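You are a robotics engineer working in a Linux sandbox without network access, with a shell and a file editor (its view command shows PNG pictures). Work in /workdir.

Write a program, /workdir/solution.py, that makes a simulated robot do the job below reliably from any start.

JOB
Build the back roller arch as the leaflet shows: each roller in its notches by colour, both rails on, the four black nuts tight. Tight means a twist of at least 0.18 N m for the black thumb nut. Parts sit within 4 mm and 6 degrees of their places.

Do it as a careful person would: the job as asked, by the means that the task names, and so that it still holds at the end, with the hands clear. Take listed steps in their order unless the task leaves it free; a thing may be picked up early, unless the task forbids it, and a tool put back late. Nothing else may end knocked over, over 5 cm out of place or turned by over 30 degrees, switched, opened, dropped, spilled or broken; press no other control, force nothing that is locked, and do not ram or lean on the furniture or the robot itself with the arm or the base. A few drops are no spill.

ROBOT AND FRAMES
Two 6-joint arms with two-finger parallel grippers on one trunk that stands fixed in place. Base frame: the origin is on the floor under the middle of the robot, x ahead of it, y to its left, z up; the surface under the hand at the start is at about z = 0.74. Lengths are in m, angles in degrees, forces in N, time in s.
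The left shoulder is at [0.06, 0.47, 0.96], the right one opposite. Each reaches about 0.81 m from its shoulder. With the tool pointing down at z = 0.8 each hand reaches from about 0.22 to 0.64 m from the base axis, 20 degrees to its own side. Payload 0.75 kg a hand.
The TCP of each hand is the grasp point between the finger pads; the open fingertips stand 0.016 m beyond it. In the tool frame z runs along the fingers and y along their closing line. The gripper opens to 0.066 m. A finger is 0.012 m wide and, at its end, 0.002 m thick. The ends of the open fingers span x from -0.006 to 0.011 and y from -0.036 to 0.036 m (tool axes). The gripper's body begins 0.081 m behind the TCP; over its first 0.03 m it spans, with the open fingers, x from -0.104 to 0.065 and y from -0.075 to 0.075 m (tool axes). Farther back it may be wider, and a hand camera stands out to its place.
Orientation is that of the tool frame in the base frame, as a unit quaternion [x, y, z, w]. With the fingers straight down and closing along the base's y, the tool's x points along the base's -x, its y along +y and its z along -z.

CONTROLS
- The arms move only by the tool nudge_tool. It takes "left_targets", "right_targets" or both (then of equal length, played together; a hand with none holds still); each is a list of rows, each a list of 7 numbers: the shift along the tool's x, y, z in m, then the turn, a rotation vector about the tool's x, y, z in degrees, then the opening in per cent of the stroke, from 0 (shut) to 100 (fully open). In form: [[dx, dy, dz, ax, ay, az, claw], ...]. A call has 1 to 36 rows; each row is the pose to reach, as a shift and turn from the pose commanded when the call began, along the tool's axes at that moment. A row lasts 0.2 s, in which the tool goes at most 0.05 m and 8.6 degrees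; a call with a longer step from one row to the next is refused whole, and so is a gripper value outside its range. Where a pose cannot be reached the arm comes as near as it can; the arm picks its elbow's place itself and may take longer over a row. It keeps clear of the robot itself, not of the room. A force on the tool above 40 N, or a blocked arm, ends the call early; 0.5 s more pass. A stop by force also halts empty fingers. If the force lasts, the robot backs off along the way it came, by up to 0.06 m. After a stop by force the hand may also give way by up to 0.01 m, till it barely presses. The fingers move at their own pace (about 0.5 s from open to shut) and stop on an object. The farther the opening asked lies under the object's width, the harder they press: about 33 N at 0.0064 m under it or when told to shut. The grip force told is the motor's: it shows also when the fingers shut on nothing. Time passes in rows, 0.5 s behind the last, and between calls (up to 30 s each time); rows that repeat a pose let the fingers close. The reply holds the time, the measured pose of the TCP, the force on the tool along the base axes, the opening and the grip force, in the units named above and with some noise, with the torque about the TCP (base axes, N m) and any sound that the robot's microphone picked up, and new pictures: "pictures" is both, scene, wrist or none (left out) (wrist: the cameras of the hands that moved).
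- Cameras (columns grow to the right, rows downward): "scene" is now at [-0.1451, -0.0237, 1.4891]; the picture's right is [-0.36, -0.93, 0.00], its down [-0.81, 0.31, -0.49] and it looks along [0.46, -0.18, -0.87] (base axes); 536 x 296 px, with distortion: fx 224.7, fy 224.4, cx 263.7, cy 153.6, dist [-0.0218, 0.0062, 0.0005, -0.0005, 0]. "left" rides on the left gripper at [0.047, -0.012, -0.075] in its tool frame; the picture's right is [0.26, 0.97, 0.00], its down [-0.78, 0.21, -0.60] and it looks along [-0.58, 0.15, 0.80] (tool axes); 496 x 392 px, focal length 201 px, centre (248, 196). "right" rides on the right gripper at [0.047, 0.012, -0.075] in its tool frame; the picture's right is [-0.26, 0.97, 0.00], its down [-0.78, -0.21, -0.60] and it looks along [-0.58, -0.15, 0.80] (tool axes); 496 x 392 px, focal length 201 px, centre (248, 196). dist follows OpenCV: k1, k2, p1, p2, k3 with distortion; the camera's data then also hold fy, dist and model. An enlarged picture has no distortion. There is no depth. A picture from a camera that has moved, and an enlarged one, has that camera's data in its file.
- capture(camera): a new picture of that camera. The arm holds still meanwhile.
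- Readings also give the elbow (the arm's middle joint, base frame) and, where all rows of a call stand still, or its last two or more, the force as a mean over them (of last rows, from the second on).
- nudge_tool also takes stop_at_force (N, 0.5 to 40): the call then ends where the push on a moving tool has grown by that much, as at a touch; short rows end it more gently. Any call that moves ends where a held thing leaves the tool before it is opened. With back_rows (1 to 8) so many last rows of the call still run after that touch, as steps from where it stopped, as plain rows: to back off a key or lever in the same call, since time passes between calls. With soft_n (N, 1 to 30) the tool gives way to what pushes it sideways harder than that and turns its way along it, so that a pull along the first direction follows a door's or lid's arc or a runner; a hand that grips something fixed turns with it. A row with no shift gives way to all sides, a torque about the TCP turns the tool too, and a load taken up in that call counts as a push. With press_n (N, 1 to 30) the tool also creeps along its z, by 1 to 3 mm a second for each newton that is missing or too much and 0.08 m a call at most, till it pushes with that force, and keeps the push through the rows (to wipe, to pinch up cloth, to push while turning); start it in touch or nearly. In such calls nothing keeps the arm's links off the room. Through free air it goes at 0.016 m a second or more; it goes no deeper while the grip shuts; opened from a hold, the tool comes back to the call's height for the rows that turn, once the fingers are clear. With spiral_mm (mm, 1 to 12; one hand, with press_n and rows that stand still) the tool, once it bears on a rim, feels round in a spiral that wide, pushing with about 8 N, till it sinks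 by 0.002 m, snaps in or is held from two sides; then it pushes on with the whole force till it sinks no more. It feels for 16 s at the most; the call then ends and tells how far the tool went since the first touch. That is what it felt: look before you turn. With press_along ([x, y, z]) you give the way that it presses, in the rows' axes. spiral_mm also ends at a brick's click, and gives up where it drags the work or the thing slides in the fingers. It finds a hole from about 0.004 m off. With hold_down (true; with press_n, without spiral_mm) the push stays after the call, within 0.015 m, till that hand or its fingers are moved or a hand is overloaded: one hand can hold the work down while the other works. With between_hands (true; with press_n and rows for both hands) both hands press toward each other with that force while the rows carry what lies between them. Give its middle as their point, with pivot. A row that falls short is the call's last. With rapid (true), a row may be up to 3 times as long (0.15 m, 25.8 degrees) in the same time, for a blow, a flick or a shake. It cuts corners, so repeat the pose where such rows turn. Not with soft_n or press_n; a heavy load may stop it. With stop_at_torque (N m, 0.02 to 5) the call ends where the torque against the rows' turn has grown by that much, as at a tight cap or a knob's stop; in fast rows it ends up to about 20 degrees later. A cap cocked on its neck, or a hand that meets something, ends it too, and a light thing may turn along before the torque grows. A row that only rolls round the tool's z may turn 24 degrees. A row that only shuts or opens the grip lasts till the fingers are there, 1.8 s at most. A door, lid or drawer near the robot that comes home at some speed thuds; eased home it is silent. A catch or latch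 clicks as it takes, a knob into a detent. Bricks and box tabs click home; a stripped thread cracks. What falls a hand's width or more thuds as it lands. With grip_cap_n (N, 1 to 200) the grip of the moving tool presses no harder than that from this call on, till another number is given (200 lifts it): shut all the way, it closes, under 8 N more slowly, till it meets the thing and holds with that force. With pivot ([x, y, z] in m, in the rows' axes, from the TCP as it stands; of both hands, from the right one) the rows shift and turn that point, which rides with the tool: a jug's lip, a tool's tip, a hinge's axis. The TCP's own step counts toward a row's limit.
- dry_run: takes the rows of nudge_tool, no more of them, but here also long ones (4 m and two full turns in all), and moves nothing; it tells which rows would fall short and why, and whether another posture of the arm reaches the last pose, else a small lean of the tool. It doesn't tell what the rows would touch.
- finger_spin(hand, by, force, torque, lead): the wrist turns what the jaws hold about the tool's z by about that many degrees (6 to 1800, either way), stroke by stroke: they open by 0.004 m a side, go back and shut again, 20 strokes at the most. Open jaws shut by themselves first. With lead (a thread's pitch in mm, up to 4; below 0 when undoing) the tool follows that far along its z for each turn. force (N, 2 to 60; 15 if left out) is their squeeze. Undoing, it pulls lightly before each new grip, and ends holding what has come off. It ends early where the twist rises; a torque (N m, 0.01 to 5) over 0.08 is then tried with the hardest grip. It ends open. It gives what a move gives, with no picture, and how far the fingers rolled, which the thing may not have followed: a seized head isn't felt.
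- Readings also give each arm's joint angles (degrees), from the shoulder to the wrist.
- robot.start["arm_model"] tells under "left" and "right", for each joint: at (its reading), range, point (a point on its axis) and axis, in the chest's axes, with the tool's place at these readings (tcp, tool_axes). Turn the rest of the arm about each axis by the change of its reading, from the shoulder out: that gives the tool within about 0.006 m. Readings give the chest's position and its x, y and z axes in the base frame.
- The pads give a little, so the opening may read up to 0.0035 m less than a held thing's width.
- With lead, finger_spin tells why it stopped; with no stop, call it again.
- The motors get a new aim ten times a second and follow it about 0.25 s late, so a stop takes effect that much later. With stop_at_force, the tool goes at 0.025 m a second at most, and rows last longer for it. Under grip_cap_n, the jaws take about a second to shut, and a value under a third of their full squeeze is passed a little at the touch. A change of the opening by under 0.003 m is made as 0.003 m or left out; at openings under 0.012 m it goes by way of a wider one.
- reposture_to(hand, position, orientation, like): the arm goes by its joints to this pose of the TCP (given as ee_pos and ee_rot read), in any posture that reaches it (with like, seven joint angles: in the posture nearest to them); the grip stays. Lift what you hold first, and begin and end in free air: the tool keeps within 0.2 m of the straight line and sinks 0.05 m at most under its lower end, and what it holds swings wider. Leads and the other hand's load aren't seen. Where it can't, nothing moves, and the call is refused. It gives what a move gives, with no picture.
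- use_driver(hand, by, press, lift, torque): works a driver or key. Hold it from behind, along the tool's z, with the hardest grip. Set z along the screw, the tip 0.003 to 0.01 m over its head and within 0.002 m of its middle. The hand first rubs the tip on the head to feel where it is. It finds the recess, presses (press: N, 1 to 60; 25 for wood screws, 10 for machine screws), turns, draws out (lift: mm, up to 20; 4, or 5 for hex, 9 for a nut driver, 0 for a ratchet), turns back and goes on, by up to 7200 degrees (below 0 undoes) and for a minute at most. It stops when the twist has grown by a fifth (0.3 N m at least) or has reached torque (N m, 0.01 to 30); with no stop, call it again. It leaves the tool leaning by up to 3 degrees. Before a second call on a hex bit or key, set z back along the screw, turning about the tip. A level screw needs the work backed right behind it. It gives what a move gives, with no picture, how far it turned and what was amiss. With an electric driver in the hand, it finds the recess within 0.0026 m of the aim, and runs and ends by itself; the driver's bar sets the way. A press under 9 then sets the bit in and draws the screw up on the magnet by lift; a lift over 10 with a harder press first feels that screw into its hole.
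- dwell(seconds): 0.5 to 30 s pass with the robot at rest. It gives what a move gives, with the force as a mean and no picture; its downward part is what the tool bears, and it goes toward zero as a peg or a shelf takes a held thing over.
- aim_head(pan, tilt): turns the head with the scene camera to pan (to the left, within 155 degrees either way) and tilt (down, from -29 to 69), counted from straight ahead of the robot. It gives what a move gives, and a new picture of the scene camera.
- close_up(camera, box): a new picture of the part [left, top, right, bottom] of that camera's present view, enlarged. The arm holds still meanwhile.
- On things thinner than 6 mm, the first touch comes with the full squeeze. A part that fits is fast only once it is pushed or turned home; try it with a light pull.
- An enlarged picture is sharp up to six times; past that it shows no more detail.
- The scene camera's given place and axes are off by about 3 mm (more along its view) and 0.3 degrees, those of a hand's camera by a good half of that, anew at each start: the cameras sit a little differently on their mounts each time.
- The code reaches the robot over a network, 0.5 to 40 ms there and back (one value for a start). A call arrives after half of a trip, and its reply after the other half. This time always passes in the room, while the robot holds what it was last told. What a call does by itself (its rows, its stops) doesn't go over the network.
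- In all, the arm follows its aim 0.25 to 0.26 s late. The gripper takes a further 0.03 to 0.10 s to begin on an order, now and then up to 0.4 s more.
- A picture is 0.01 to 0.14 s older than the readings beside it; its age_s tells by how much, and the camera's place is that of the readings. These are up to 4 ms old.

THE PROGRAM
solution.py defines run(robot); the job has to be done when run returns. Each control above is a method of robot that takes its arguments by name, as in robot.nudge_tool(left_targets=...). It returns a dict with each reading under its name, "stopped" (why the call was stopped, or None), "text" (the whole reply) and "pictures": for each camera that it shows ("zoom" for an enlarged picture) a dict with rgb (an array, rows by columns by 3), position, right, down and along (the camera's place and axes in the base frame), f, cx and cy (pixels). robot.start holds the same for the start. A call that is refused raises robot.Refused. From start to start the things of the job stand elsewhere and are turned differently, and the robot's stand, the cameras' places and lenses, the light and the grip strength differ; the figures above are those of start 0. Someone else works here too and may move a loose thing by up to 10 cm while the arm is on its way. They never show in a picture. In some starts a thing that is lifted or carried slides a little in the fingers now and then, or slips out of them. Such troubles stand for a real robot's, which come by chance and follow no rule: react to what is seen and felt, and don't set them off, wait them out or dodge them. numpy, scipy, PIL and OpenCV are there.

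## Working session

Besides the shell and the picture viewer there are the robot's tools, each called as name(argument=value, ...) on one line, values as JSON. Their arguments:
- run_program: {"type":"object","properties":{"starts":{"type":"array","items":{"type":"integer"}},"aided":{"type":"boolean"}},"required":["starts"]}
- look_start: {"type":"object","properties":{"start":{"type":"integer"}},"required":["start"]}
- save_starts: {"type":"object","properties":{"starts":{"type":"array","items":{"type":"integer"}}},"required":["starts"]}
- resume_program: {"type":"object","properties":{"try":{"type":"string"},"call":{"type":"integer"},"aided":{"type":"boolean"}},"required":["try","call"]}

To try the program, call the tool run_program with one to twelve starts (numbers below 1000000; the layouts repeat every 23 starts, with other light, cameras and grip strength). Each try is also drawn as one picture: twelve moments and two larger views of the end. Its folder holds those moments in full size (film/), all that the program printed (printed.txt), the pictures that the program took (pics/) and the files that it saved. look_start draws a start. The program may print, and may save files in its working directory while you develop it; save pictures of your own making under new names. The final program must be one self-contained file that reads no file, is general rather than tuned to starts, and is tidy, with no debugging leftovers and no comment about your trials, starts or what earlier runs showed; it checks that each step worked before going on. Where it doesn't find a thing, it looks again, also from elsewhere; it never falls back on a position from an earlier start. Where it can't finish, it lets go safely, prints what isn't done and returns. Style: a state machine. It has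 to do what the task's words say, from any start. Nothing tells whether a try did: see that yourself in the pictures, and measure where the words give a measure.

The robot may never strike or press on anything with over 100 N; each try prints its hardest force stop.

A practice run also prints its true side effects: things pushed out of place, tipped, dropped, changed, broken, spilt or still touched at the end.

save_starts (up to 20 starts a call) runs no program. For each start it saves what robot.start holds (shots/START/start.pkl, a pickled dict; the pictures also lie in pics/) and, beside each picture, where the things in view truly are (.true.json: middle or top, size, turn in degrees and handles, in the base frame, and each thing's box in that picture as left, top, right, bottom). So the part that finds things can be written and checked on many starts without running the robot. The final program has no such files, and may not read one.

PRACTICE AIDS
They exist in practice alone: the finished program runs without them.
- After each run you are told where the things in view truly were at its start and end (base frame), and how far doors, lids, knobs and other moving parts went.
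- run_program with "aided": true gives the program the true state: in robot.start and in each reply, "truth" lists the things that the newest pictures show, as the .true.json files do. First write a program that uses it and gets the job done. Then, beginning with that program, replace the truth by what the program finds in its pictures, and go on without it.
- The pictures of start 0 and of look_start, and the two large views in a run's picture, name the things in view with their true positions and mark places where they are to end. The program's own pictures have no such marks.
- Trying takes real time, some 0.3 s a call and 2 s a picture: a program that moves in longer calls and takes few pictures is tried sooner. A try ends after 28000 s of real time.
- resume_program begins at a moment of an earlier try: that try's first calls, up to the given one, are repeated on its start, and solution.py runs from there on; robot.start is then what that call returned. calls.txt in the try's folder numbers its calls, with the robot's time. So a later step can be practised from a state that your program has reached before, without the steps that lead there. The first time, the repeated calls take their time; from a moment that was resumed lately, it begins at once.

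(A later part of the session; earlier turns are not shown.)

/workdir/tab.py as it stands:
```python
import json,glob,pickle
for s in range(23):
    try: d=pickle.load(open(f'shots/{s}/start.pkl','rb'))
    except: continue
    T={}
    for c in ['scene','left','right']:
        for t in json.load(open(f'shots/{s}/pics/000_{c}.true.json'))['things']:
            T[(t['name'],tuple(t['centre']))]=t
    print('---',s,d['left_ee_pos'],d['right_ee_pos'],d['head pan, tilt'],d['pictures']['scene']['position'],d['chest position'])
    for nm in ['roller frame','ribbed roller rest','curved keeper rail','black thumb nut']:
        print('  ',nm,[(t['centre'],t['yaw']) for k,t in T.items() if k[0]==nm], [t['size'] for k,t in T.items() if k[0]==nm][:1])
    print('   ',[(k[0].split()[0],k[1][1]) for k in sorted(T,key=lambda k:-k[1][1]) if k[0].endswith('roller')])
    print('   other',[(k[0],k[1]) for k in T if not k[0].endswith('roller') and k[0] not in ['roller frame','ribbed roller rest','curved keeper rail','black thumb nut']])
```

run_program(starts=[0,1], aided=true)

```text
start 0: the program ran to its end; ended at 3 s after 5 calls; force stops 0; side effects: none; picture: runs/004_start0/film.png
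truly, at the start (base frame, m): roller frame middle [0.52, -0.115, 0.771], turned -90.0 degrees; beige roller middle [0.367, -0.099, 0.768], turned -91.0 degrees; teal roller middle [0.364, -0.267, 0.768], turned -91.0 degrees; black roller middle [0.369, 0.013, 0.768], turned -91.0 degrees; black roller middle [0.365, -0.211, 0.768], turned -91.0 degrees; teal roller middle [0.368, -0.043, 0.768], turned -91.0 degrees; beige roller middle [0.366, -0.155, 0.768], turned -91.0 degrees; curved keeper rail middle [0.519, 0.103, 0.765], turned 0.0 degrees; curved keeper rail middle [0.52, -0.376, 0.765], turned 0.0 degrees; black thumb nut middle [0.35, 0.156, 0.747], turned 55.0 degrees; black thumb nut middle [0.471, 0.152, 0.747], turned -51.0 degrees; black thumb nut middle [0.334, -0.442, 0.747], turned -178.0 degrees; black thumb nut middle [0.44, -0.33, 0.747], turned 2.0 degrees; ribbed roller rest middle [0.366, -0.127, 0.745], turned -91.0 degrees; green plug middle [0.405, -0.518, 0.747], turned -90.0 degrees; yellow plug middle [0.37, -0.518, 0.747], turned -90.0 degrees
truly, at the end (base frame, m): roller frame middle [0.52, -0.115, 0.771], turned -90.0 degrees; beige roller middle [0.367, -0.099, 0.768], turned -91.0 degrees; teal roller middle [0.364, -0.267, 0.768], turned -91.0 degrees; black roller middle [0.369, 0.013, 0.768], turned -91.0 degrees; black roller middle [0.365, -0.211, 0.768], turned -91.0 degrees; teal roller middle [0.368, -0.043, 0.768], turned -91.0 degrees; beige roller middle [0.366, -0.155, 0.768], turned -91.0 degrees; curved keeper rail middle [0.519, 0.103, 0.765], turned 0.0 degrees; curved keeper rail middle [0.52, -0.376, 0.765], turned 0.0 degrees; black thumb nut middle [0.35, 0.156, 0.747], turned 55.0 degrees; black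 thumb nut middle [0.471, 0.152, 0.747], turned -51.0 degrees; black thumb nut middle [0.334, -0.442, 0.747], turned -178.0 degrees; black thumb nut middle [0.44, -0.33, 0.747], turned 2.0 degrees; blue plug middle [0.335, -0.518, 0.747], turned -90.0 degrees; yellow plug middle [0.37, -0.518, 0.747], turned -90.0 degrees; green plug middle [0.405, -0.518, 0.747], turned -90.0 degrees
_pos: [0.2483, 0.3085, 0.9702]
left_ee_rot: [0.002, 1.0, 0.003, -0.004]
left_contact_force: [2.2, -2.2, 0.1]
left_torque: [-0.06, 0.02, 0.03]
left_finger_gap: 0.066
left_finger_force: 0.1
left_joint angles: [40.6, -17.7, 0.0, 126.0, 0.1, 72.4, 40.3]
left_elbow: [0.034, 0.4919, 1.264]
right_ee_pos: [0.297, -0.4258, 1.0165]
right_ee_rot: [-0.001, 1.0, 0.0, -0.004]
right_contact_force: [3.5, -0.4, 0.5]
right_torque: [0.04, -0.12, -0.03]
right_finger_gap: 0.066
right_finger_force: 0.1
right_joint angles: [10.5, -21.4, 0.0, 120.0, 0.1, 81.9, 10.3]
right_elbow: [0.007, -0.48, 1.2607]
left joints allow a turn about the tool's z of: [210.0, -130.0]
right joints allow a turn about the tool's z of: [160.0, -180.0]
chest position: [-0.0001, -0.0001, 0.96]
chest axes: [[1.0, 0.0, 0.0], [0.0, 1.0, 0.0], [0.0, 0.0, 1.0]]
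head pan, tilt: [-21.0, 60.3]
t: 3.0
left_ee_pos: [0.2472, 0.3105, 0.9696]
left_ee_rot: [0.003, 1.0, 0.003, -0.004]
left_contact_force: [1.9, -2.7, 0.5]
left_torque: [0.08, 0.05, 0.01]
left_finger_gap: 0.066
left_finger_force: 0.1
left_joint angles: [40.4, -18.1, 0.0, 126.4, 0.1, 72.4, 40.0]
left_elbow: [0.0321, 0.4939, 1.2642]
right_ee_pos: [0.2958, -0.4265, 1.0156]
right_ee_rot: [-0.002, 1.0, 0.0, -0.005]
right_contact_force: [2.4, 1.9, 0.5]
right_torque: [0.03, -0.03, -0.03]
right_finger_gap: 0.066
right_finger_force: 0.0
right_joint angles: [10.4, -21.5, 0.0, 120.2, 0.1, 81.9, 10.1]
right_elbow: [0.0058, -0.4801, 1.261]
chest position: [-0.0001, -0.0001, 0.96]
chest axes: [[1.0, 0.0, 0.0], [0.0, 1.0, 0.0], [0.0, 0.0, 1.0]]
head pan, tilt: [-10.1, 42.0]
3.24 times; it has an f, cx and cy of its own
{'position': array([-0.1246, -0.0147,  1.5134]), 'right': array([-0.1753, -0.9845,  0.    ]), 'down': array([-0.6583,  0.1172, -0.7436]), 'along': array([ 0.7321, -0.1304, -0.6686]), 'f': 727.7, 'cx': 325.6, 'cy': 246.5, 'age_s': 0.032, 'rgb': (294, 536, 3)}
4.06 times; it has an f, cx and cy of its own
{'position': array([-0.1246, -0.0147,  1.5134]), 'right': array([-0.1753, -0.9845,  0.    ]), 'down': array([-0.6583,  0.1172, -0.7436]), 'along': array([ 0.7321, -0.1304, -0.6686]), 'f': 913.4, 'cx': 282.9, 'cy': 38.9, 'age_s': 0.042, 'rgb': (294, 536, 3)}
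3.73 times; it has an f, cx and cy of its own
{'position': array([-0.1246, -0.0147,  1.5134]), 'right': array([-0.1753, -0.9845,  0.    ]), 'down': array([-0.6582,  0.1172, -0.7436]), 'along': array([ 0.7321, -0.1304, -0.6686]), 'f': 837.8, 'cx': 251.6, 'cy': -91.1, 'age_s': 0.052, 'rgb': (294, 536, 3)}

start 1: the program ran to its end; ended at 3 s after 5 calls; force stops 0; side effects: none; picture: runs/004_start1/film.png
truly, at the start (base frame, m): roller frame middle [0.574, -0.106, 0.771], turned -89.0 degrees; beige roller middle [0.364, -0.069, 0.768], turned -90.0 degrees; teal roller middle [0.365, -0.237, 0.768], turned -90.0 degrees; black roller middle [0.363, 0.043, 0.768], turned -90.0 degrees; black roller middle [0.364, -0.181, 0.768], turned -90.0 degrees; teal roller middle [0.363, -0.013, 0.768], turned -90.0 degrees; beige roller middle [0.364, -0.125, 0.768], turned -90.0 degrees; curved keeper rail middle [0.513, 0.114, 0.765], turned 3.0 degrees; curved keeper rail middle [0.494, -0.358, 0.765], turned -13.0 degrees; black thumb nut middle [0.484, 0.171, 0.747], turned 135.0 degrees; black thumb nut middle [0.628, 0.167, 0.747], turned 179.0 degrees; black thumb nut middle [0.433, -0.444, 0.747], turned 111.0 degrees; black thumb nut middle [0.63, -0.45, 0.747], turned 137.0 degrees; ribbed roller rest middle [0.364, -0.097, 0.745], turned -90.0 degrees; green plug middle [0.405, -0.518, 0.747], turned -90.0 degrees; orange plug middle [0.44, -0.518, 0.747], turned -90.0 degrees
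truly, at the end (base frame, m): roller frame middle [0.574, -0.106, 0.771], turned -89.0 degrees; beige roller middle [0.364, -0.069, 0.768], turned -90.0 degrees; teal roller middle [0.365, -0.237, 0.768], turned -90.0 degrees; black roller middle [0.363, 0.043, 0.768], turned -90.0 degrees; black roller middle [0.364, -0.181, 0.768], turned -90.0 degrees; teal roller middle [0.363, -0.013, 0.768], turned -90.0 degrees; beige roller middle [0.364, -0.125, 0.768], turned -90.0 degrees; curved keeper rail middle [0.513, 0.114, 0.765], turned 3.0 degrees; curved keeper rail middle [0.494, -0.358, 0.765], turned -13.0 degrees; black thumb nut middle [0.484, 0.171, 0.747], turned 135.0 degrees; black thumb nut middle [0.628, 0.167, 0.747], turned 179.0 degrees; black thumb nut middle [0.433, -0.444, 0.747], turned 111.0 degrees; black thumb nut middle [0.63, -0.45, 0.747], turned 137.0 degrees; blue plug middle [0.335, -0.518, 0.747], turned -90.0 degrees; yellow plug middle [0.37, -0.518, 0.747], turned -90.0 degrees; green plug middle [0.405, -0.518, 0.747], turned -90.0 degrees
517, 0.2979, 1.0158]
left_ee_rot: [0.003, 1.0, 0.004, -0.005]
left_contact_force: [2.1, -2.3, 0.9]
left_torque: [0.03, -0.01, 0.02]
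left_finger_gap: 0.0661
left_finger_force: 0.1
left_joint angles: [41.9, -17.9, 0.0, 117.1, 0.1, 81.6, 41.6]
left_elbow: [0.0341, 0.4938, 1.2639]
right_ee_pos: [0.3259, -0.4557, 0.9987]
right_ee_rot: [-0.001, 1.0, -0.001, -0.004]
right_contact_force: [4.2, 0.5, 0.3]
right_torque: [0.01, -0.06, -0.01]
right_finger_gap: 0.0661
right_finger_force: 0.0
right_joint angles: [3.1, -15.8, 0.0, 118.6, -0.1, 77.8, 3.0]
right_elbow: [0.0361, -0.4711, 1.265]
left joints allow a turn about the tool's z of: [210.0, -130.0]
right joints allow a turn about the tool's z of: [170.0, -170.0]
chest position: [0.0002, -0.0001, 0.9599]
chest axes: [[1.0, 0.0, 0.0], [0.0, 1.0, 0.0], [0.0, 0.0, 1.0]]
head pan, tilt: [3.1, 52.4]
t: 2.9
left_ee_pos: [0.2511, 0.2984, 1.0152]
left_ee_rot: [0.003, 1.0, 0.005, -0.006]
left_contact_force: [2.1, -2.3, 1.1]
left_torque: [0.01, -0.04, 0.01]
left_finger_gap: 0.0661
left_finger_force: 0.0
left_joint angles: [41.9, -18.0, 0.0, 117.3, 0.1, 81.6, 41.5]
left_elbow: [0.033, 0.4942, 1.264]
right_ee_pos: [0.3248, -0.4557, 0.9982]
right_ee_rot: [-0.001, 1.0, -0.001, -0.006]
right_contact_force: [3.7, 0.4, 1.0]
right_torque: [-0.03, -0.03, -0.03]
right_finger_gap: 0.0661
right_finger_force: 0.0
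right_joint angles: [3.1, -15.8, 0.0, 118.8, -0.1, 77.8, 3.0]
right_elbow: [0.035, -0.4708, 1.265]
chest position: [0.0002, -0.0001, 0.9599]
chest axes: [[1.0, 0.0, 0.0], [0.0, 1.0, 0.0], [0.0, 0.0, 1.0]]
head pan, tilt: [-8.5, 41.9]
3.24 times; it has an f, cx and cy of its own
{'position': array([-0.1242, -0.0123,  1.5134]), 'right': array([-0.1476, -0.989 ,  0.    ]), 'down': array([-0.6609,  0.0986, -0.744 ]), 'along': array([ 0.7358, -0.1098, -0.6682]), 'f': 789.9, 'cx': 315.8, 'cy': 253.1, 'age_s': 0.046, 'rgb': (294, 536, 3)}
4.06 times; it has an f, cx and cy of its own
{'position': array([-0.1242, -0.0124,  1.5134]), 'right': array([-0.1476, -0.989 ,  0.    ]), 'down': array([-0.6609,  0.0986, -0.744 ]), 'along': array([ 0.7358, -0.1098, -0.6682]), 'f': 989.3, 'cx': 278.7, 'cy': 67.7, 'age_s': 0.053, 'rgb': (294, 536, 3)}
3.74 times; it has an f, cx and cy of its own
{'position': array([-0.1242, -0.0124,  1.5134]), 'right': array([-0.1476, -0.989 ,  0.    ]), 'down': array([-0.6609,  0.0986, -0.744 ]), 'along': array([ 0.7358, -0.1098, -0.6682]), 'f': 910.5, 'cx': 251.5, 'cy': -65.1, 'age_s': 0.049, 'rgb': (294, 536, 3)}
```

```bash
cd /workdir; ls runs/004_start0 runs/004_start0/*/; cat runs/004_start0/calls.txt; head -c 1500 runs/004_start0/printed.txt; cat > mont.py <<'E'
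import sys,cv2,numpy as np
# usage: mont.py out scale cols files...
out,sc,cols=sys.argv[1],float(sys.argv[2]),int(sys.argv[3])
ims=[]
for f in sys.argv[4:]:
    im=cv2.imread(f); im=cv2.resize(im,None,fx=sc,fy=sc,interpolation=cv2.INTER_CUBIC if sc>1 else cv2.INTER_AREA)
    cv2.putText(im,'/'.join(f.split('/')[-3:]).replace('/pics','')[-34:],(3,12),cv2.FONT_HERSHEY_SIMPLEX,0.4,(0,255,255),1)
    ims.append(im)
h=max(i.shape[0] for i in ims); w=max(i.shape[1] for i in ims)
rows=(len(ims)+cols-1)//cols
M=np.zeros((rows*h,cols*w,3),np.uint8)
for k,i in enumerate(ims): M[k//cols*h:k//cols*h+i.shape[0],k%cols*w:k%cols*w+i.shape[1]]=i
cv2.imwrite(out,M)
E
python3 mont.py v/a.png 1.7 2 runs/004_start0/pics/*zoom*.png runs/004_start1/pics/*zoom*.png
```

```text
runs/004_start0:
calls.txt
film
film.png
pics
printed.txt
solution.py

runs/004_start0/film/:
00_0s.png
01_0s.png
02_0s.png
03_3s.png
04_3s.png
05_3s.png
06_3s.png
07_3s.png
08_3s.png
09_3s.png
10_3s.png
11_3s.png

runs/004_start0/pics/:
000_left.json
000_left.png
000_right.json
000_right.png
000_scene.json
000_scene.png
002_scene.json
002_scene.png
003_zoom.json
003_zoom.png
004_zoom.json
004_zoom.png
005_zoom.json
005_zoom.png
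1 1.7 s nudge_tool
2 3.0 s aim_head
3 3.0 s close_up
4 3.0 s close_up
5 3.0 s close_up
[{'name': 'roller frame', 'centre': [0.52, -0.115, 0.771], 'size': [0.36, 0.128, 0.062], 'yaw': -90.0, 'tilt': 0, 'foot_top_z': [0.74, 0.802]}, {'name': 'beige roller', 'centre': [0.367, -0.099, 0.768], 'size': [0.044, 0.124, 0.043], 'yaw': -91.0, 'tilt': 0, 'foot_top_z': [0.746, 0.789]}, {'name': 'teal roller', 'centre': [0.364, -0.267, 0.768], 'size': [0.044, 0.124, 0.043], 'yaw': -91.0, 'tilt': 0, 'foot_top_z': [0.746, 0.789]}, {'name': 'black roller', 'centre': [0.369, 0.013, 0.768], 'size': [0.044, 0.124, 0.043], 'yaw': -91.0, 'tilt': 0, 'foot_top_z': [0.746, 0.789]}, {'name': 'black roller', 'centre': [0.365, -0.211, 0.768], 'size': [0.044, 0.124, 0.043], 'yaw': -91.0, 'tilt': 0, 'foot_top_z': [0.746, 0.789]}, {'name': 'teal roller', 'centre': [0.368, -0.043, 0.768], 'size': [0.044, 0.124, 0.043], 'yaw': -91.0, 'tilt': 0, 'foot_top_z': [0.746, 0.789]}, {'name': 'beige roller', 'centre': [0.366, -0.155, 0.768], 'size': [0.044, 0.124, 0.043], 'yaw': -91.0, 'tilt': 0, 'foot_top_z': [0.746, 0.789]}, {'name': 'curved keeper rail', 'centre': [0.519, 0.103, 0.765], 'size': [0.36, 0.016, 0.051], 'yaw': 0.0, 'tilt': 0, 'foot_top_z': [0.74, 0.791]}, {'name': 'curved keeper rail', 'centre': [0.52, -0.376, 0.765], 'size': [0.36, 0.016, 0.051], 'yaw': 0.0, 'tilt': 0, 'foot_top_z': [0.74, 0.791]}, {'name': 'black thumb nut', 'centre': [0.35, 0.156, 0.747], 'size': [0.026, 0.026, 0.014], 'yaw': 55.0, 'tilt': 0, 'foot_top_z': [0.74, 0.754]}, {'name': 'black thumb nut', 'centre': [0.471
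```

View /workdir/v/a.png

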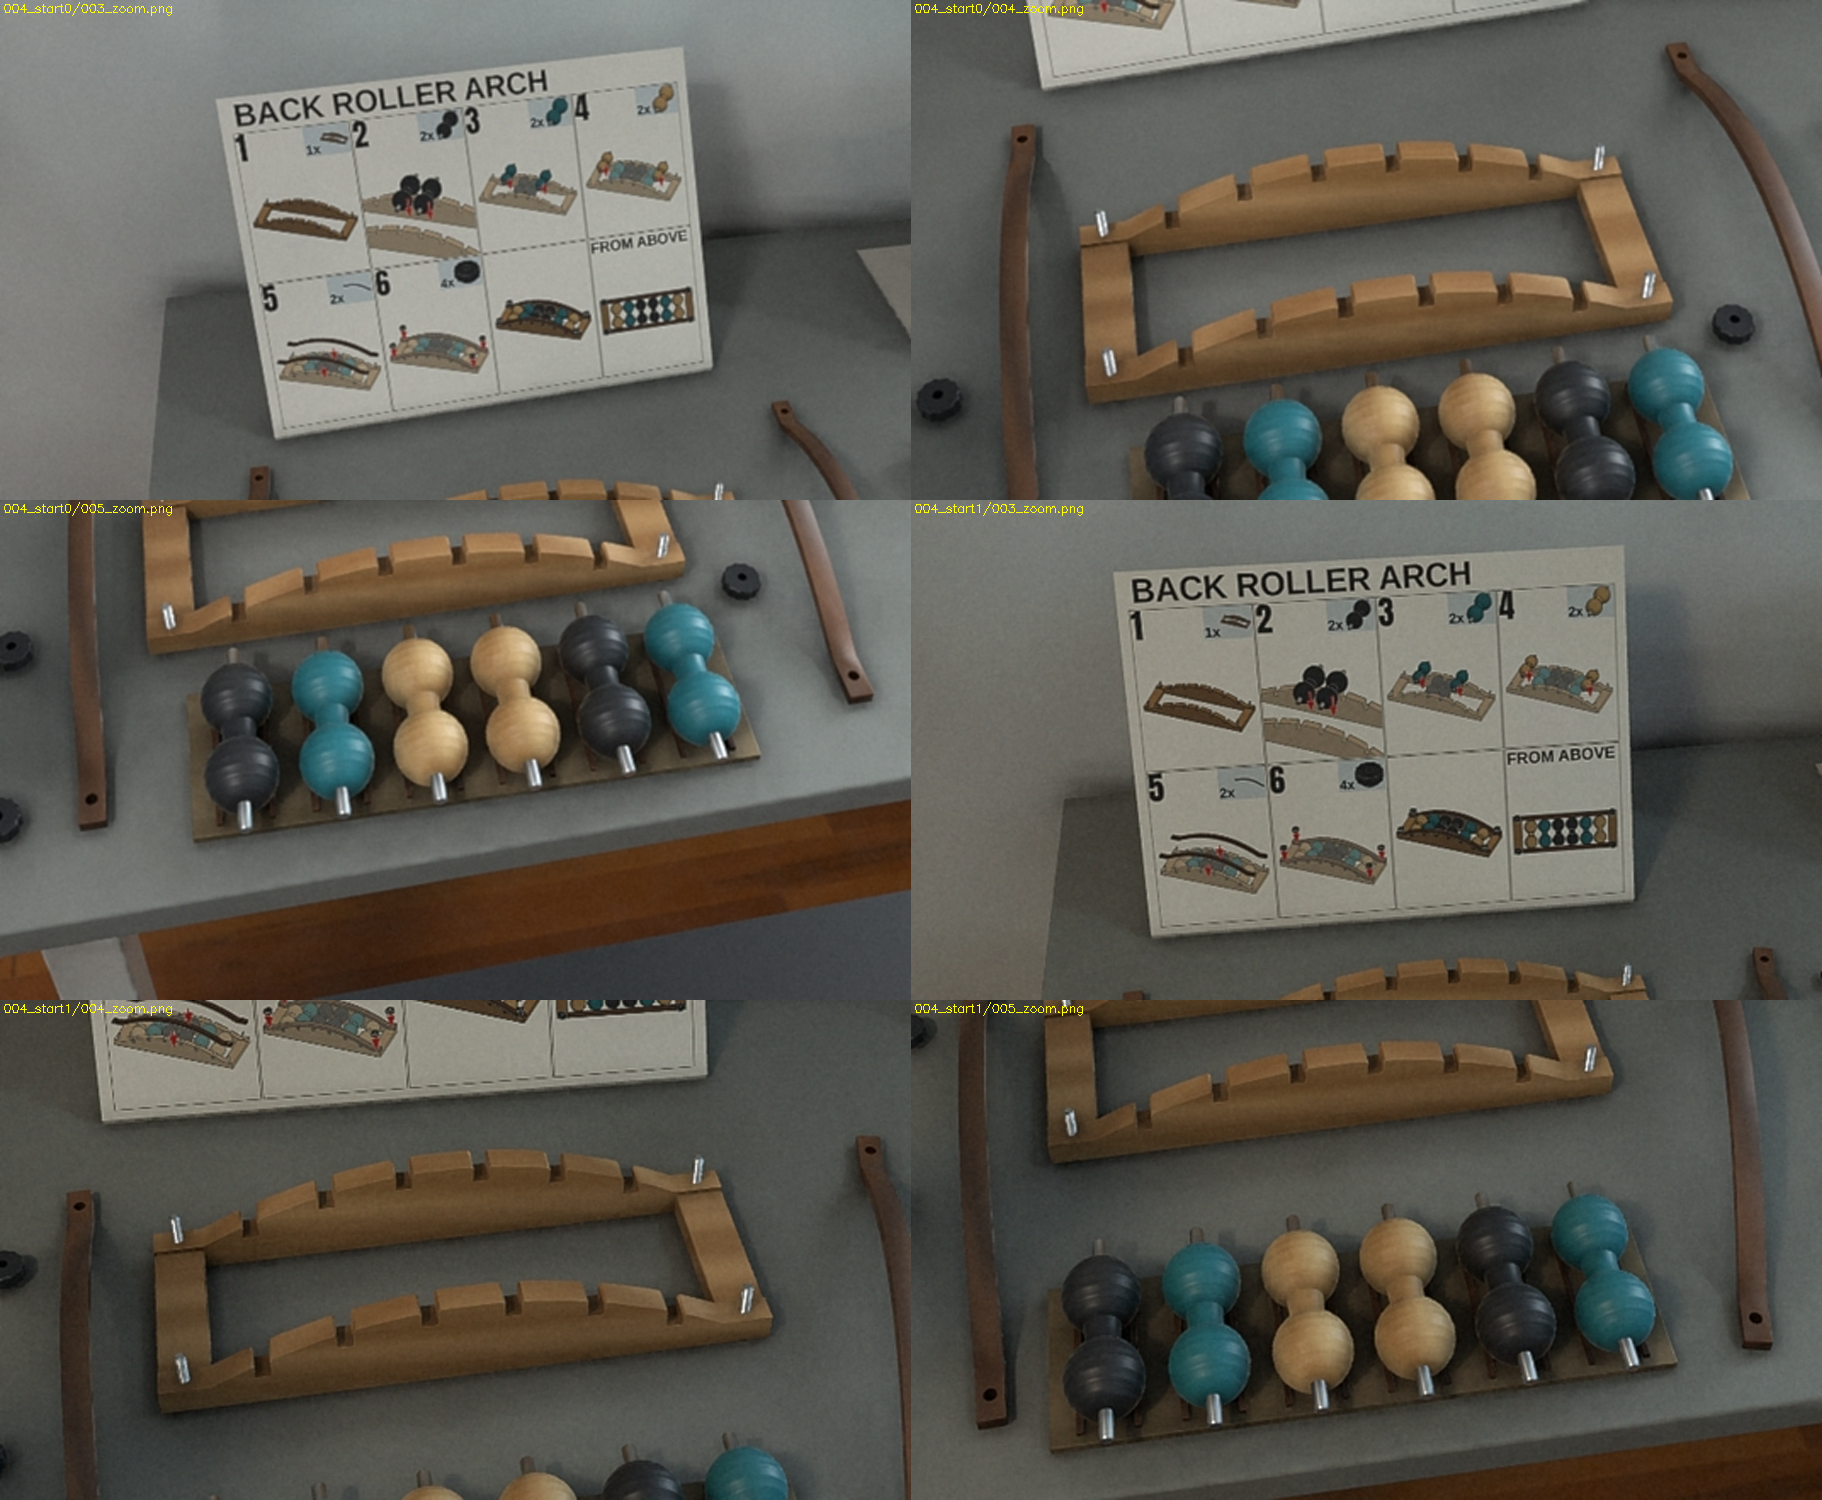

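View /workdir/runs/004_start0/film.png

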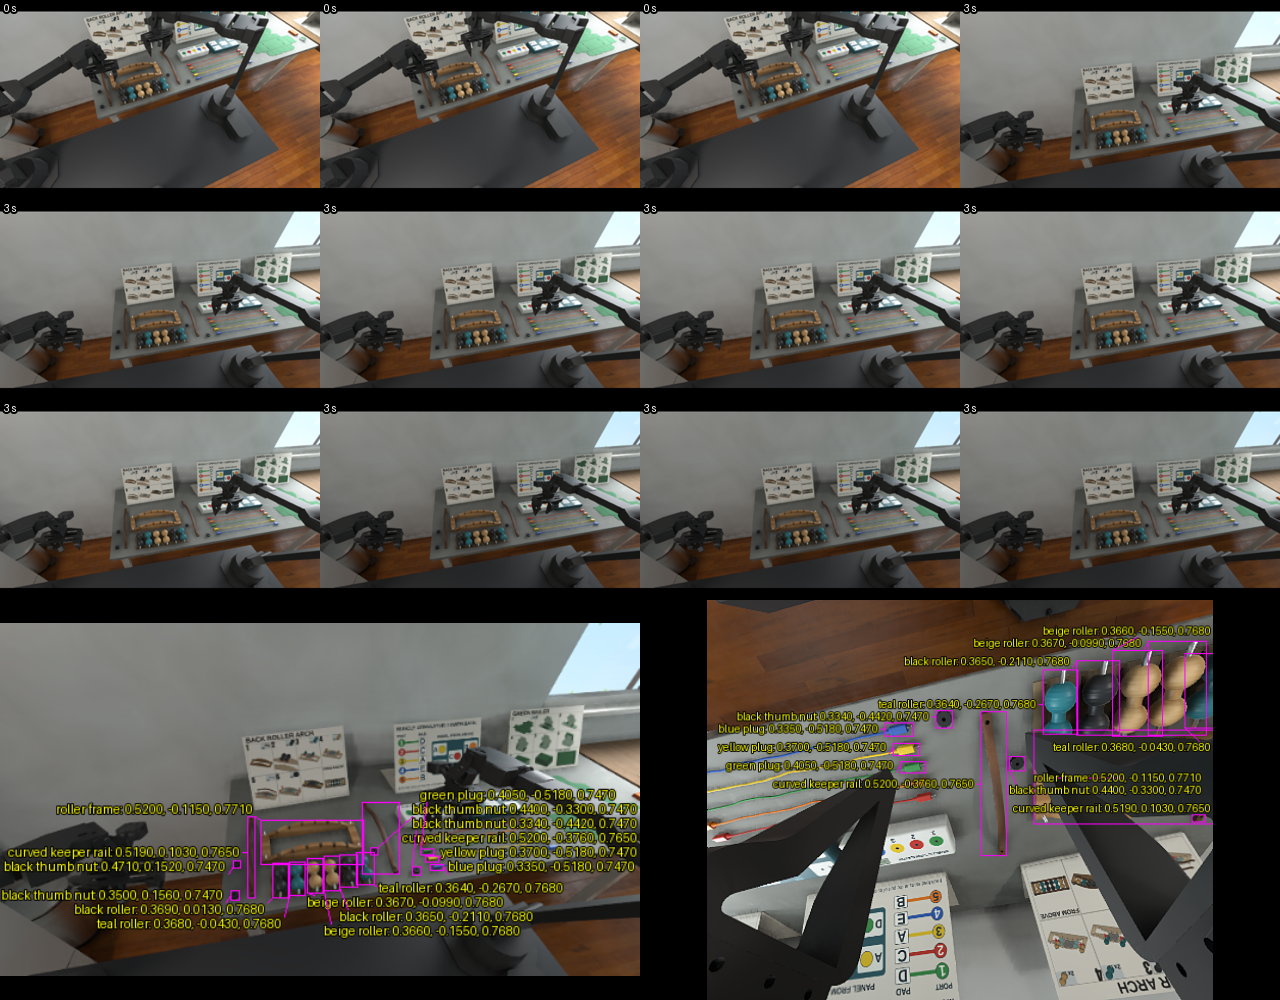

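```bash
cd /workdir; mkdir -p dev; cat > dev/kin_test.py <<'E'
import pickle,numpy as np
from scipy.spatial.transform import Rotation as Rot
# canonical zero-pose model from arm_model
for s in [0,1,2,9]:
  d=pickle.load(open(f'shots/{s}/start.pkl','rb'))
  for side in ['left','right']:
    m=d['arm_model'][side]
    P=np.array(m['point']);A=np.array(m['axis']);q=np.radians(m['at']);tcp=np.array(m['tcp']);R=np.array(m['tool_axes']).T
    for i in range(7):
        if np.linalg.norm(A[i])<.5: continue
        r=Rot.from_rotvec(-q[i]*A[i]/np.linalg.norm(A[i])).as_matrix()
        P[i+1:]=(P[i+1:]-P[i])@r.T+P[i];A[i+1:]=A[i+1:]@r.T;tcp=r@(tcp-P[i])+P[i];R=r@R
    np.set_printoptions(precision=4,suppress=True,linewidth=200)
    if s==0: print(side);print(np.c_[P,A]);print(R)
    print(tcp, d['pictures'][side]['f'],d['pictures'][side].get('dist'),d['pictures']['scene']['f'],d['pictures']['scene']['rgb'].shape)
    Rt=Rot.from_quat(d[side+'_ee_rot']).as_matrix();p=d['pictures'][side]
    Rt=np.array(m['tool_axes']).T
    print('  cam',Rt.T@(p['position']-np.array(d[side+'_ee_pos'])),Rt.T@p['right'],Rt.T@p['down'],Rt.T@p['along'])
E
python3 dev/kin_test.py; python3 - <<'E'
import pickle
for s in range(23):
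    d=pickle.load(open(f'/workdir/shots/{s}/start.pkl','rb'))
    print(s,[(round(p['f'],1),p['cx'],p['cy'],p.get('fy'),p.get('dist')) for p in d['pictures'].values()])
E
python3 tab.py | tail -21; python3 mont.py v/a.png 0.85 4 $(for s in $(seq 0 22); do echo shots/$s/pics/000_scene.png; done)
```

```text
left
[[ 0.06    0.47   -0.0481  0.      0.     -1.    ]
 [ 0.06    0.47    0.      0.      1.      0.    ]
 [ 0.06    0.47    0.      0.      0.      0.    ]
 [ 0.1196  0.47    0.3     0.      1.     -0.    ]
 [ 0.1195  0.47    0.5    -0.     -0.0001 -1.    ]
 [ 0.1196  0.47    0.6    -0.      1.     -0.    ]
 [ 0.1196  0.47    0.7047  0.0001 -0.0001 -1.    ]]
[[ 1.      0.0008 -0.0009]
 [-0.0009  1.      0.0001]
 [ 0.0008 -0.      1.    ]]
[0.1195 0.47   0.7997] 200.9 None 224.7 (296, 536, 3)
  cam [ 0.0471 -0.0121 -0.0754] [0.2562 0.9667 0.0013] [-0.775   0.2063 -0.5973] [-0.5776  0.1521  0.8021]
right
[[ 0.06   -0.47   -0.048   0.      0.      1.    ]
 [ 0.06   -0.47   -0.     -0.0001  1.      0.    ]
 [ 0.06   -0.47   -0.      0.      0.      0.    ]
 [ 0.1195 -0.47    0.3    -0.0001  1.     -0.    ]
 [ 0.1196 -0.4701  0.5     0.0001 -0.      1.    ]
 [ 0.1196 -0.47    0.6    -0.      1.      0.0001]
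 [ 0.1196 -0.47    0.7048  0.0001 -0.0001  1.    ]]
[[ 1.     -0.0009 -0.0007]
 [ 0.0008  1.     -0.0001]
 [ 0.0007  0.0001  1.    ]]
[ 0.1196 -0.47    0.7998] 200.9 None 224.7 (296, 536, 3)
  cam [ 0.0475  0.0124 -0.0754] [-0.256   0.9666  0.0004] [-0.7751 -0.205  -0.5977] [-0.5776 -0.1533  0.8018]
[0.1194 0.4701 0.7997] 200.9 None 243.7 (296, 536, 3)
  cam [ 0.047  -0.013  -0.0756] [ 0.2548  0.9671 -0.0011] [-0.776   0.204  -0.5968] [-0.5769  0.1529  0.8023]
[ 0.1195 -0.4699  0.7997] 200.9 None 243.7 (296, 536, 3)
  cam [ 0.0469  0.0127 -0.0757] [-0.257   0.9664 -0.0006] [-0.7758 -0.2067 -0.5962] [-0.5763 -0.1529  0.8028]
[0.1194 0.47   0.7998] 200.9 None 202.1 (296, 536, 3)
  cam [ 0.0476 -0.0125 -0.0753] [0.2569 0.9665 0.0012] [-0.7749  0.2068 -0.5972] [-0.5774  0.1524  0.802 ]
[ 0.1193 -0.47    0.7996] 200.9 None 202.1 (296, 536, 3)
  cam [ 0.0467  0.0123 -0.0757] [-0.2549  0.967   0.0007] [-0.7755 -0.204  -0.5976] [-0.5777 -0.1529  0.8018]
[0.1194 0.47   0.7997] 200.9 None 218.3 (296, 536, 3)
  cam [ 0.0464 -0.0129 -0.0752] [ 0.256   0.9667 -0.0002] [-0.7751  0.2053 -0.5974] [-0.5776  0.1531  0.8019]
[ 0.1195 -0.47    0.7998] 200.9 None 218.3 (296, 536, 3)
  cam [ 0.0473  0.0131 -0.0755] [-0.2558  0.9666 -0.0006] [-0.7752 -0.2056 -0.5972] [-0.5773 -0.1523  0.8022]
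0 [(224.7, 263.7, 153.6, 224.4, array([-0.0218,  0.0062,  0.0005, -0.0005,  0.    ])), (200.9, 248.0, 196.0, None, None), (200.9, 248.0, 196.0, None, None)]
1 [(243.7, 263.7, 153.6, 243.3, array([-0.0218,  0.0062,  0.0005, -0.0005,  0.    ])), (200.9, 248.0, 196.0, None, None), (200.9, 248.0, 196.0, None, None)]
2 [(202.1, 263.7, 153.6, 201.9, array([-0.0218,  0.0062,  0.0005, -0.0005,  0.    ])), (200.9, 248.0, 196.0, None, None), (200.9, 248.0, 196.0, None, None)]
3 [(204.4, 263.7, 153.6, 204.1, array([-0.0218,  0.0062,  0.0005, -0.0005,  0.    ])), (200.9, 248.0, 196.0, None, None), (200.9, 248.0, 196.0, None, None)]
4 [(236.4, 263.7, 153.6, 236.1, array([-0.0218,  0.0062,  0.0005, -0.0005,  0.    ])), (200.9, 248.0, 196.0, None, None), (200.9, 248.0, 196.0, None, None)]
5 [(193.7, 263.7, 153.6, 193.5, array([-0.0218,  0.0062,  0.0005, -0.0005,  0.    ])), (200.9, 248.0, 196.0, None, None), (200.9, 248.0, 196.0, None, None)]
6 [(219.7, 263.7, 153.6, 219.4, array([-0.0218,  0.0062,  0.0005, -0.0005,  0.    ])), (200.9, 248.0, 196.0, None, None), (200.9, 248.0, 196.0, None, None)]
7 [(249.0, 263.7, 153.6, 248.6, array([-0.0218,  0.0062,  0.0005, -0.0005,  0.    ])), (200.9, 248.0, 196.0, None, None), (200.9, 248.0, 196.0, None, None)]
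8 [(215.1, 263.7, 153.6, 214.9, array([-0.0218,  0.0062,  0.0005, -0.0005,  0.    ])), (200.9, 248.0, 196.0, None, None), (200.9, 248.0, 196.0, None, None)]
9 [(218.3, 263.7, 153.6, 218.0, array([-0.0218,  0.0062,  0.0005, -0.0005,  0.    ])), (200.9, 248.0, 196.0, None, None), (200.9, 248.0, 196.0, None, None)]
10 [(198.8, 263.7, 153.6, 198.5, array([-0.0218,  0.0062,  0.0005, -0.0005,  0.    ])), (200.9, 248.0, 196.0, None, None), (200.9, 248.0, 196.0, None, None)]
11 [(189.2, 263.7, 153.6, 188.9, array([-0.0218,  0.0062,  0.0005, -0.0005,  0.    ])), (200.9, 248.0, 196.0, None, None), (200.9, 248.0, 196.0, None, None)]
12 [(192.4, 263.7, 153.6, 192.1, array([-0.0218,  0.0062,  0.0005, -0.0005,  0.    ])), (200.9, 248.0, 196.0, None, None), (200.9, 248.0, 196.0, None, None)]
13 [(209.0, 263.7, 153.6, 208.7, array([-0.0218,  0.0062,  0.0005, -0.0005,  0.    ])), (200.9, 248.0, 196.0, None, None), (200.9, 248.0, 196.0, None, None)]
14 [(238.4, 263.7, 153.6, 238.1, array([-0.0218,  0.0062,  0.0005, -0.0005,  0.    ])), (200.9, 248.0, 196.0, None, None), (200.9, 248.0, 196.0, None, None)]
15 [(209.1, 263.7, 153.6, 208.8, array([-0.0218,  0.0062,  0.0005, -0.0005,  0.    ])), (200.9, 248.0, 196.0, None, None), (200.9, 248.0, 196.0, None, None)]
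16 [(245.8, 263.7, 153.6, 245.5, array([-0.0218,  0.0062,  0.0005, -0.0005,  0.    ])), (200.9, 248.0, 196.0, None, None), (200.9, 248.0, 196.0, None, None)]
17 [(246.1, 263.7, 153.6, 245.7, array([-0.0218,  0.0062,  0.0005, -0.0005,  0.    ])), (200.9, 248.0, 196.0, None, None), (200.9, 248.0, 196.0, None, None)]
18 [(244.4, 263.7, 153.6, 244.1, array([-0.0218,  0.0062,  0.0005, -0.0005,  0.    ])), (200.9, 248.0, 196.0, None, None), (200.9, 248.0, 196.0, None, None)]
19 [(225.8, 263.7, 153.6, 225.5, array([-0.0218,  0.0062,  0.0005, -0.0005,  0.    ])), (200.9, 248.0, 196.0, None, None), (200.9, 248.0, 196.0, None, None)]
20 [(250.1, 263.7, 153.6, 249.8, array([-0.0218,  0.0062,  0.0005, -0.0005,  0.    ])), (200.9, 248.0, 196.0, None, None), (200.9, 248.0, 196.0, None, None)]
21 [(223.9, 263.7, 153.6, 223.6, array([-0.0218,  0.0062,  0.0005, -0.0005,  0.    ])), (200.9, 248.0, 196.0, None, None), (200.9, 248.0, 196.0, None, None)]
22 [(229.1, 263.7, 153.6, 228.8, array([-0.0218,  0.0062,  0.0005, -0.0005,  0.    ])), (200.9, 248.0, 196.0, None, None), (200.9, 248.0, 196.0, None, None)]
--- 20 [0.3082, 0.1729, 1.0667] [0.3424, -0.0806, 1.0026] [20.3, 52.8] [-0.1373  0.0258  1.4984] [0.0, -0.0001, 0.9599]
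   roller frame [([0.635, 0.076, 0.771], -107.0)] [[0.36, 0.128, 0.062]]
   ribbed roller rest [([0.413, 0.08, 0.745], -91.0)] [[0.344, 0.1, 0.01]]
   curved keeper rail [([0.555, 0.308, 0.765], 2.0), ([0.534, -0.165, 0.765], 2.0)] [[0.36, 0.016, 0.051]]
   black thumb nut [([0.452, 0.377, 0.747], 7.0), ([0.755, 0.354, 0.747], 169.0), ([0.419, -0.227, 0.747], 116.0), ([0.697, -0.223, 0.747], -166.0)] [[0.026, 0.026, 0.014]]
    [('black', 0.22), ('teal', 0.164), ('beige', 0.108), ('beige', 0.052), ('black', -0.004), ('teal', -0.06)]
   other [('blue plug', (0.385, -0.318, 0.747)), ('yellow plug', (0.42, -0.318, 0.747))]
--- 21 [0.2793, 0.0741, 1.0501] [0.427, -0.3077, 0.9924] [-14.6, 52.3] [-0.1347 -0.0189  1.4991] [-0.0001, -0.0001, 0.9599]
   roller frame [([0.543, -0.124, 0.771], 86.0)] [[0.36, 0.128, 0.062]]
   ribbed roller rest [([0.368, -0.102, 0.745], -86.0)] [[0.344, 0.1, 0.01]]
   curved keeper rail [([0.455, 0.1, 0.765], 0.0), ([0.433, -0.336, 0.765], 1.0)] [[0.36, 0.016, 0.051]]
   black thumb nut [([0.316, 0.151, 0.747], -8.0), ([0.622, 0.148, 0.747], 29.0), ([0.402, -0.379, 0.747], 83.0), ([0.507, -0.441, 0.747], -118.0)] [[0.026, 0.026, 0.014]]
    [('black', 0.037), ('teal', -0.019), ('beige', -0.074), ('beige', -0.13), ('black', -0.186), ('teal', -0.242)]
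   other [('red plug', (0.425, -0.518, 0.747)), ('orange plug', (0.39, -0.518, 0.747))]
--- 22 [0.3496, 0.037, 0.9649] [0.3879, -0.2821, 1.0358] [-22.9, 54.6] [-0.1403 -0.0282  1.4961] [-0.0001, 0.0001, 0.96]
   roller frame [([0.557, -0.127, 0.771], -100.0)] [[0.36, 0.128, 0.062]]
   ribbed roller rest [([0.371, -0.096, 0.745], -90.0)] [[0.344, 0.1, 0.01]]
   curved keeper rail [([0.505, 0.1, 0.765], 0.0), ([0.499, -0.356, 0.765], -2.0)] [[0.36, 0.016, 0.051]]
   black thumb nut [([0.404, 0.158, 0.747], 133.0), ([0.613, 0.158, 0.747], -73.0), ([0.438, -0.416, 0.747], 51.0), ([0.552, -0.437, 0.747], 91.0)] [[0.026, 0.026, 0.014]]
    [('black', 0.044), ('teal', -0.012), ('beige', -0.068), ('beige', -0.124), ('black', -0.18), ('teal', -0.236)]
   other [('green plug', (0.405, -0.518, 0.747)), ('yellow plug', (0.37, -0.518, 0.747))]
```

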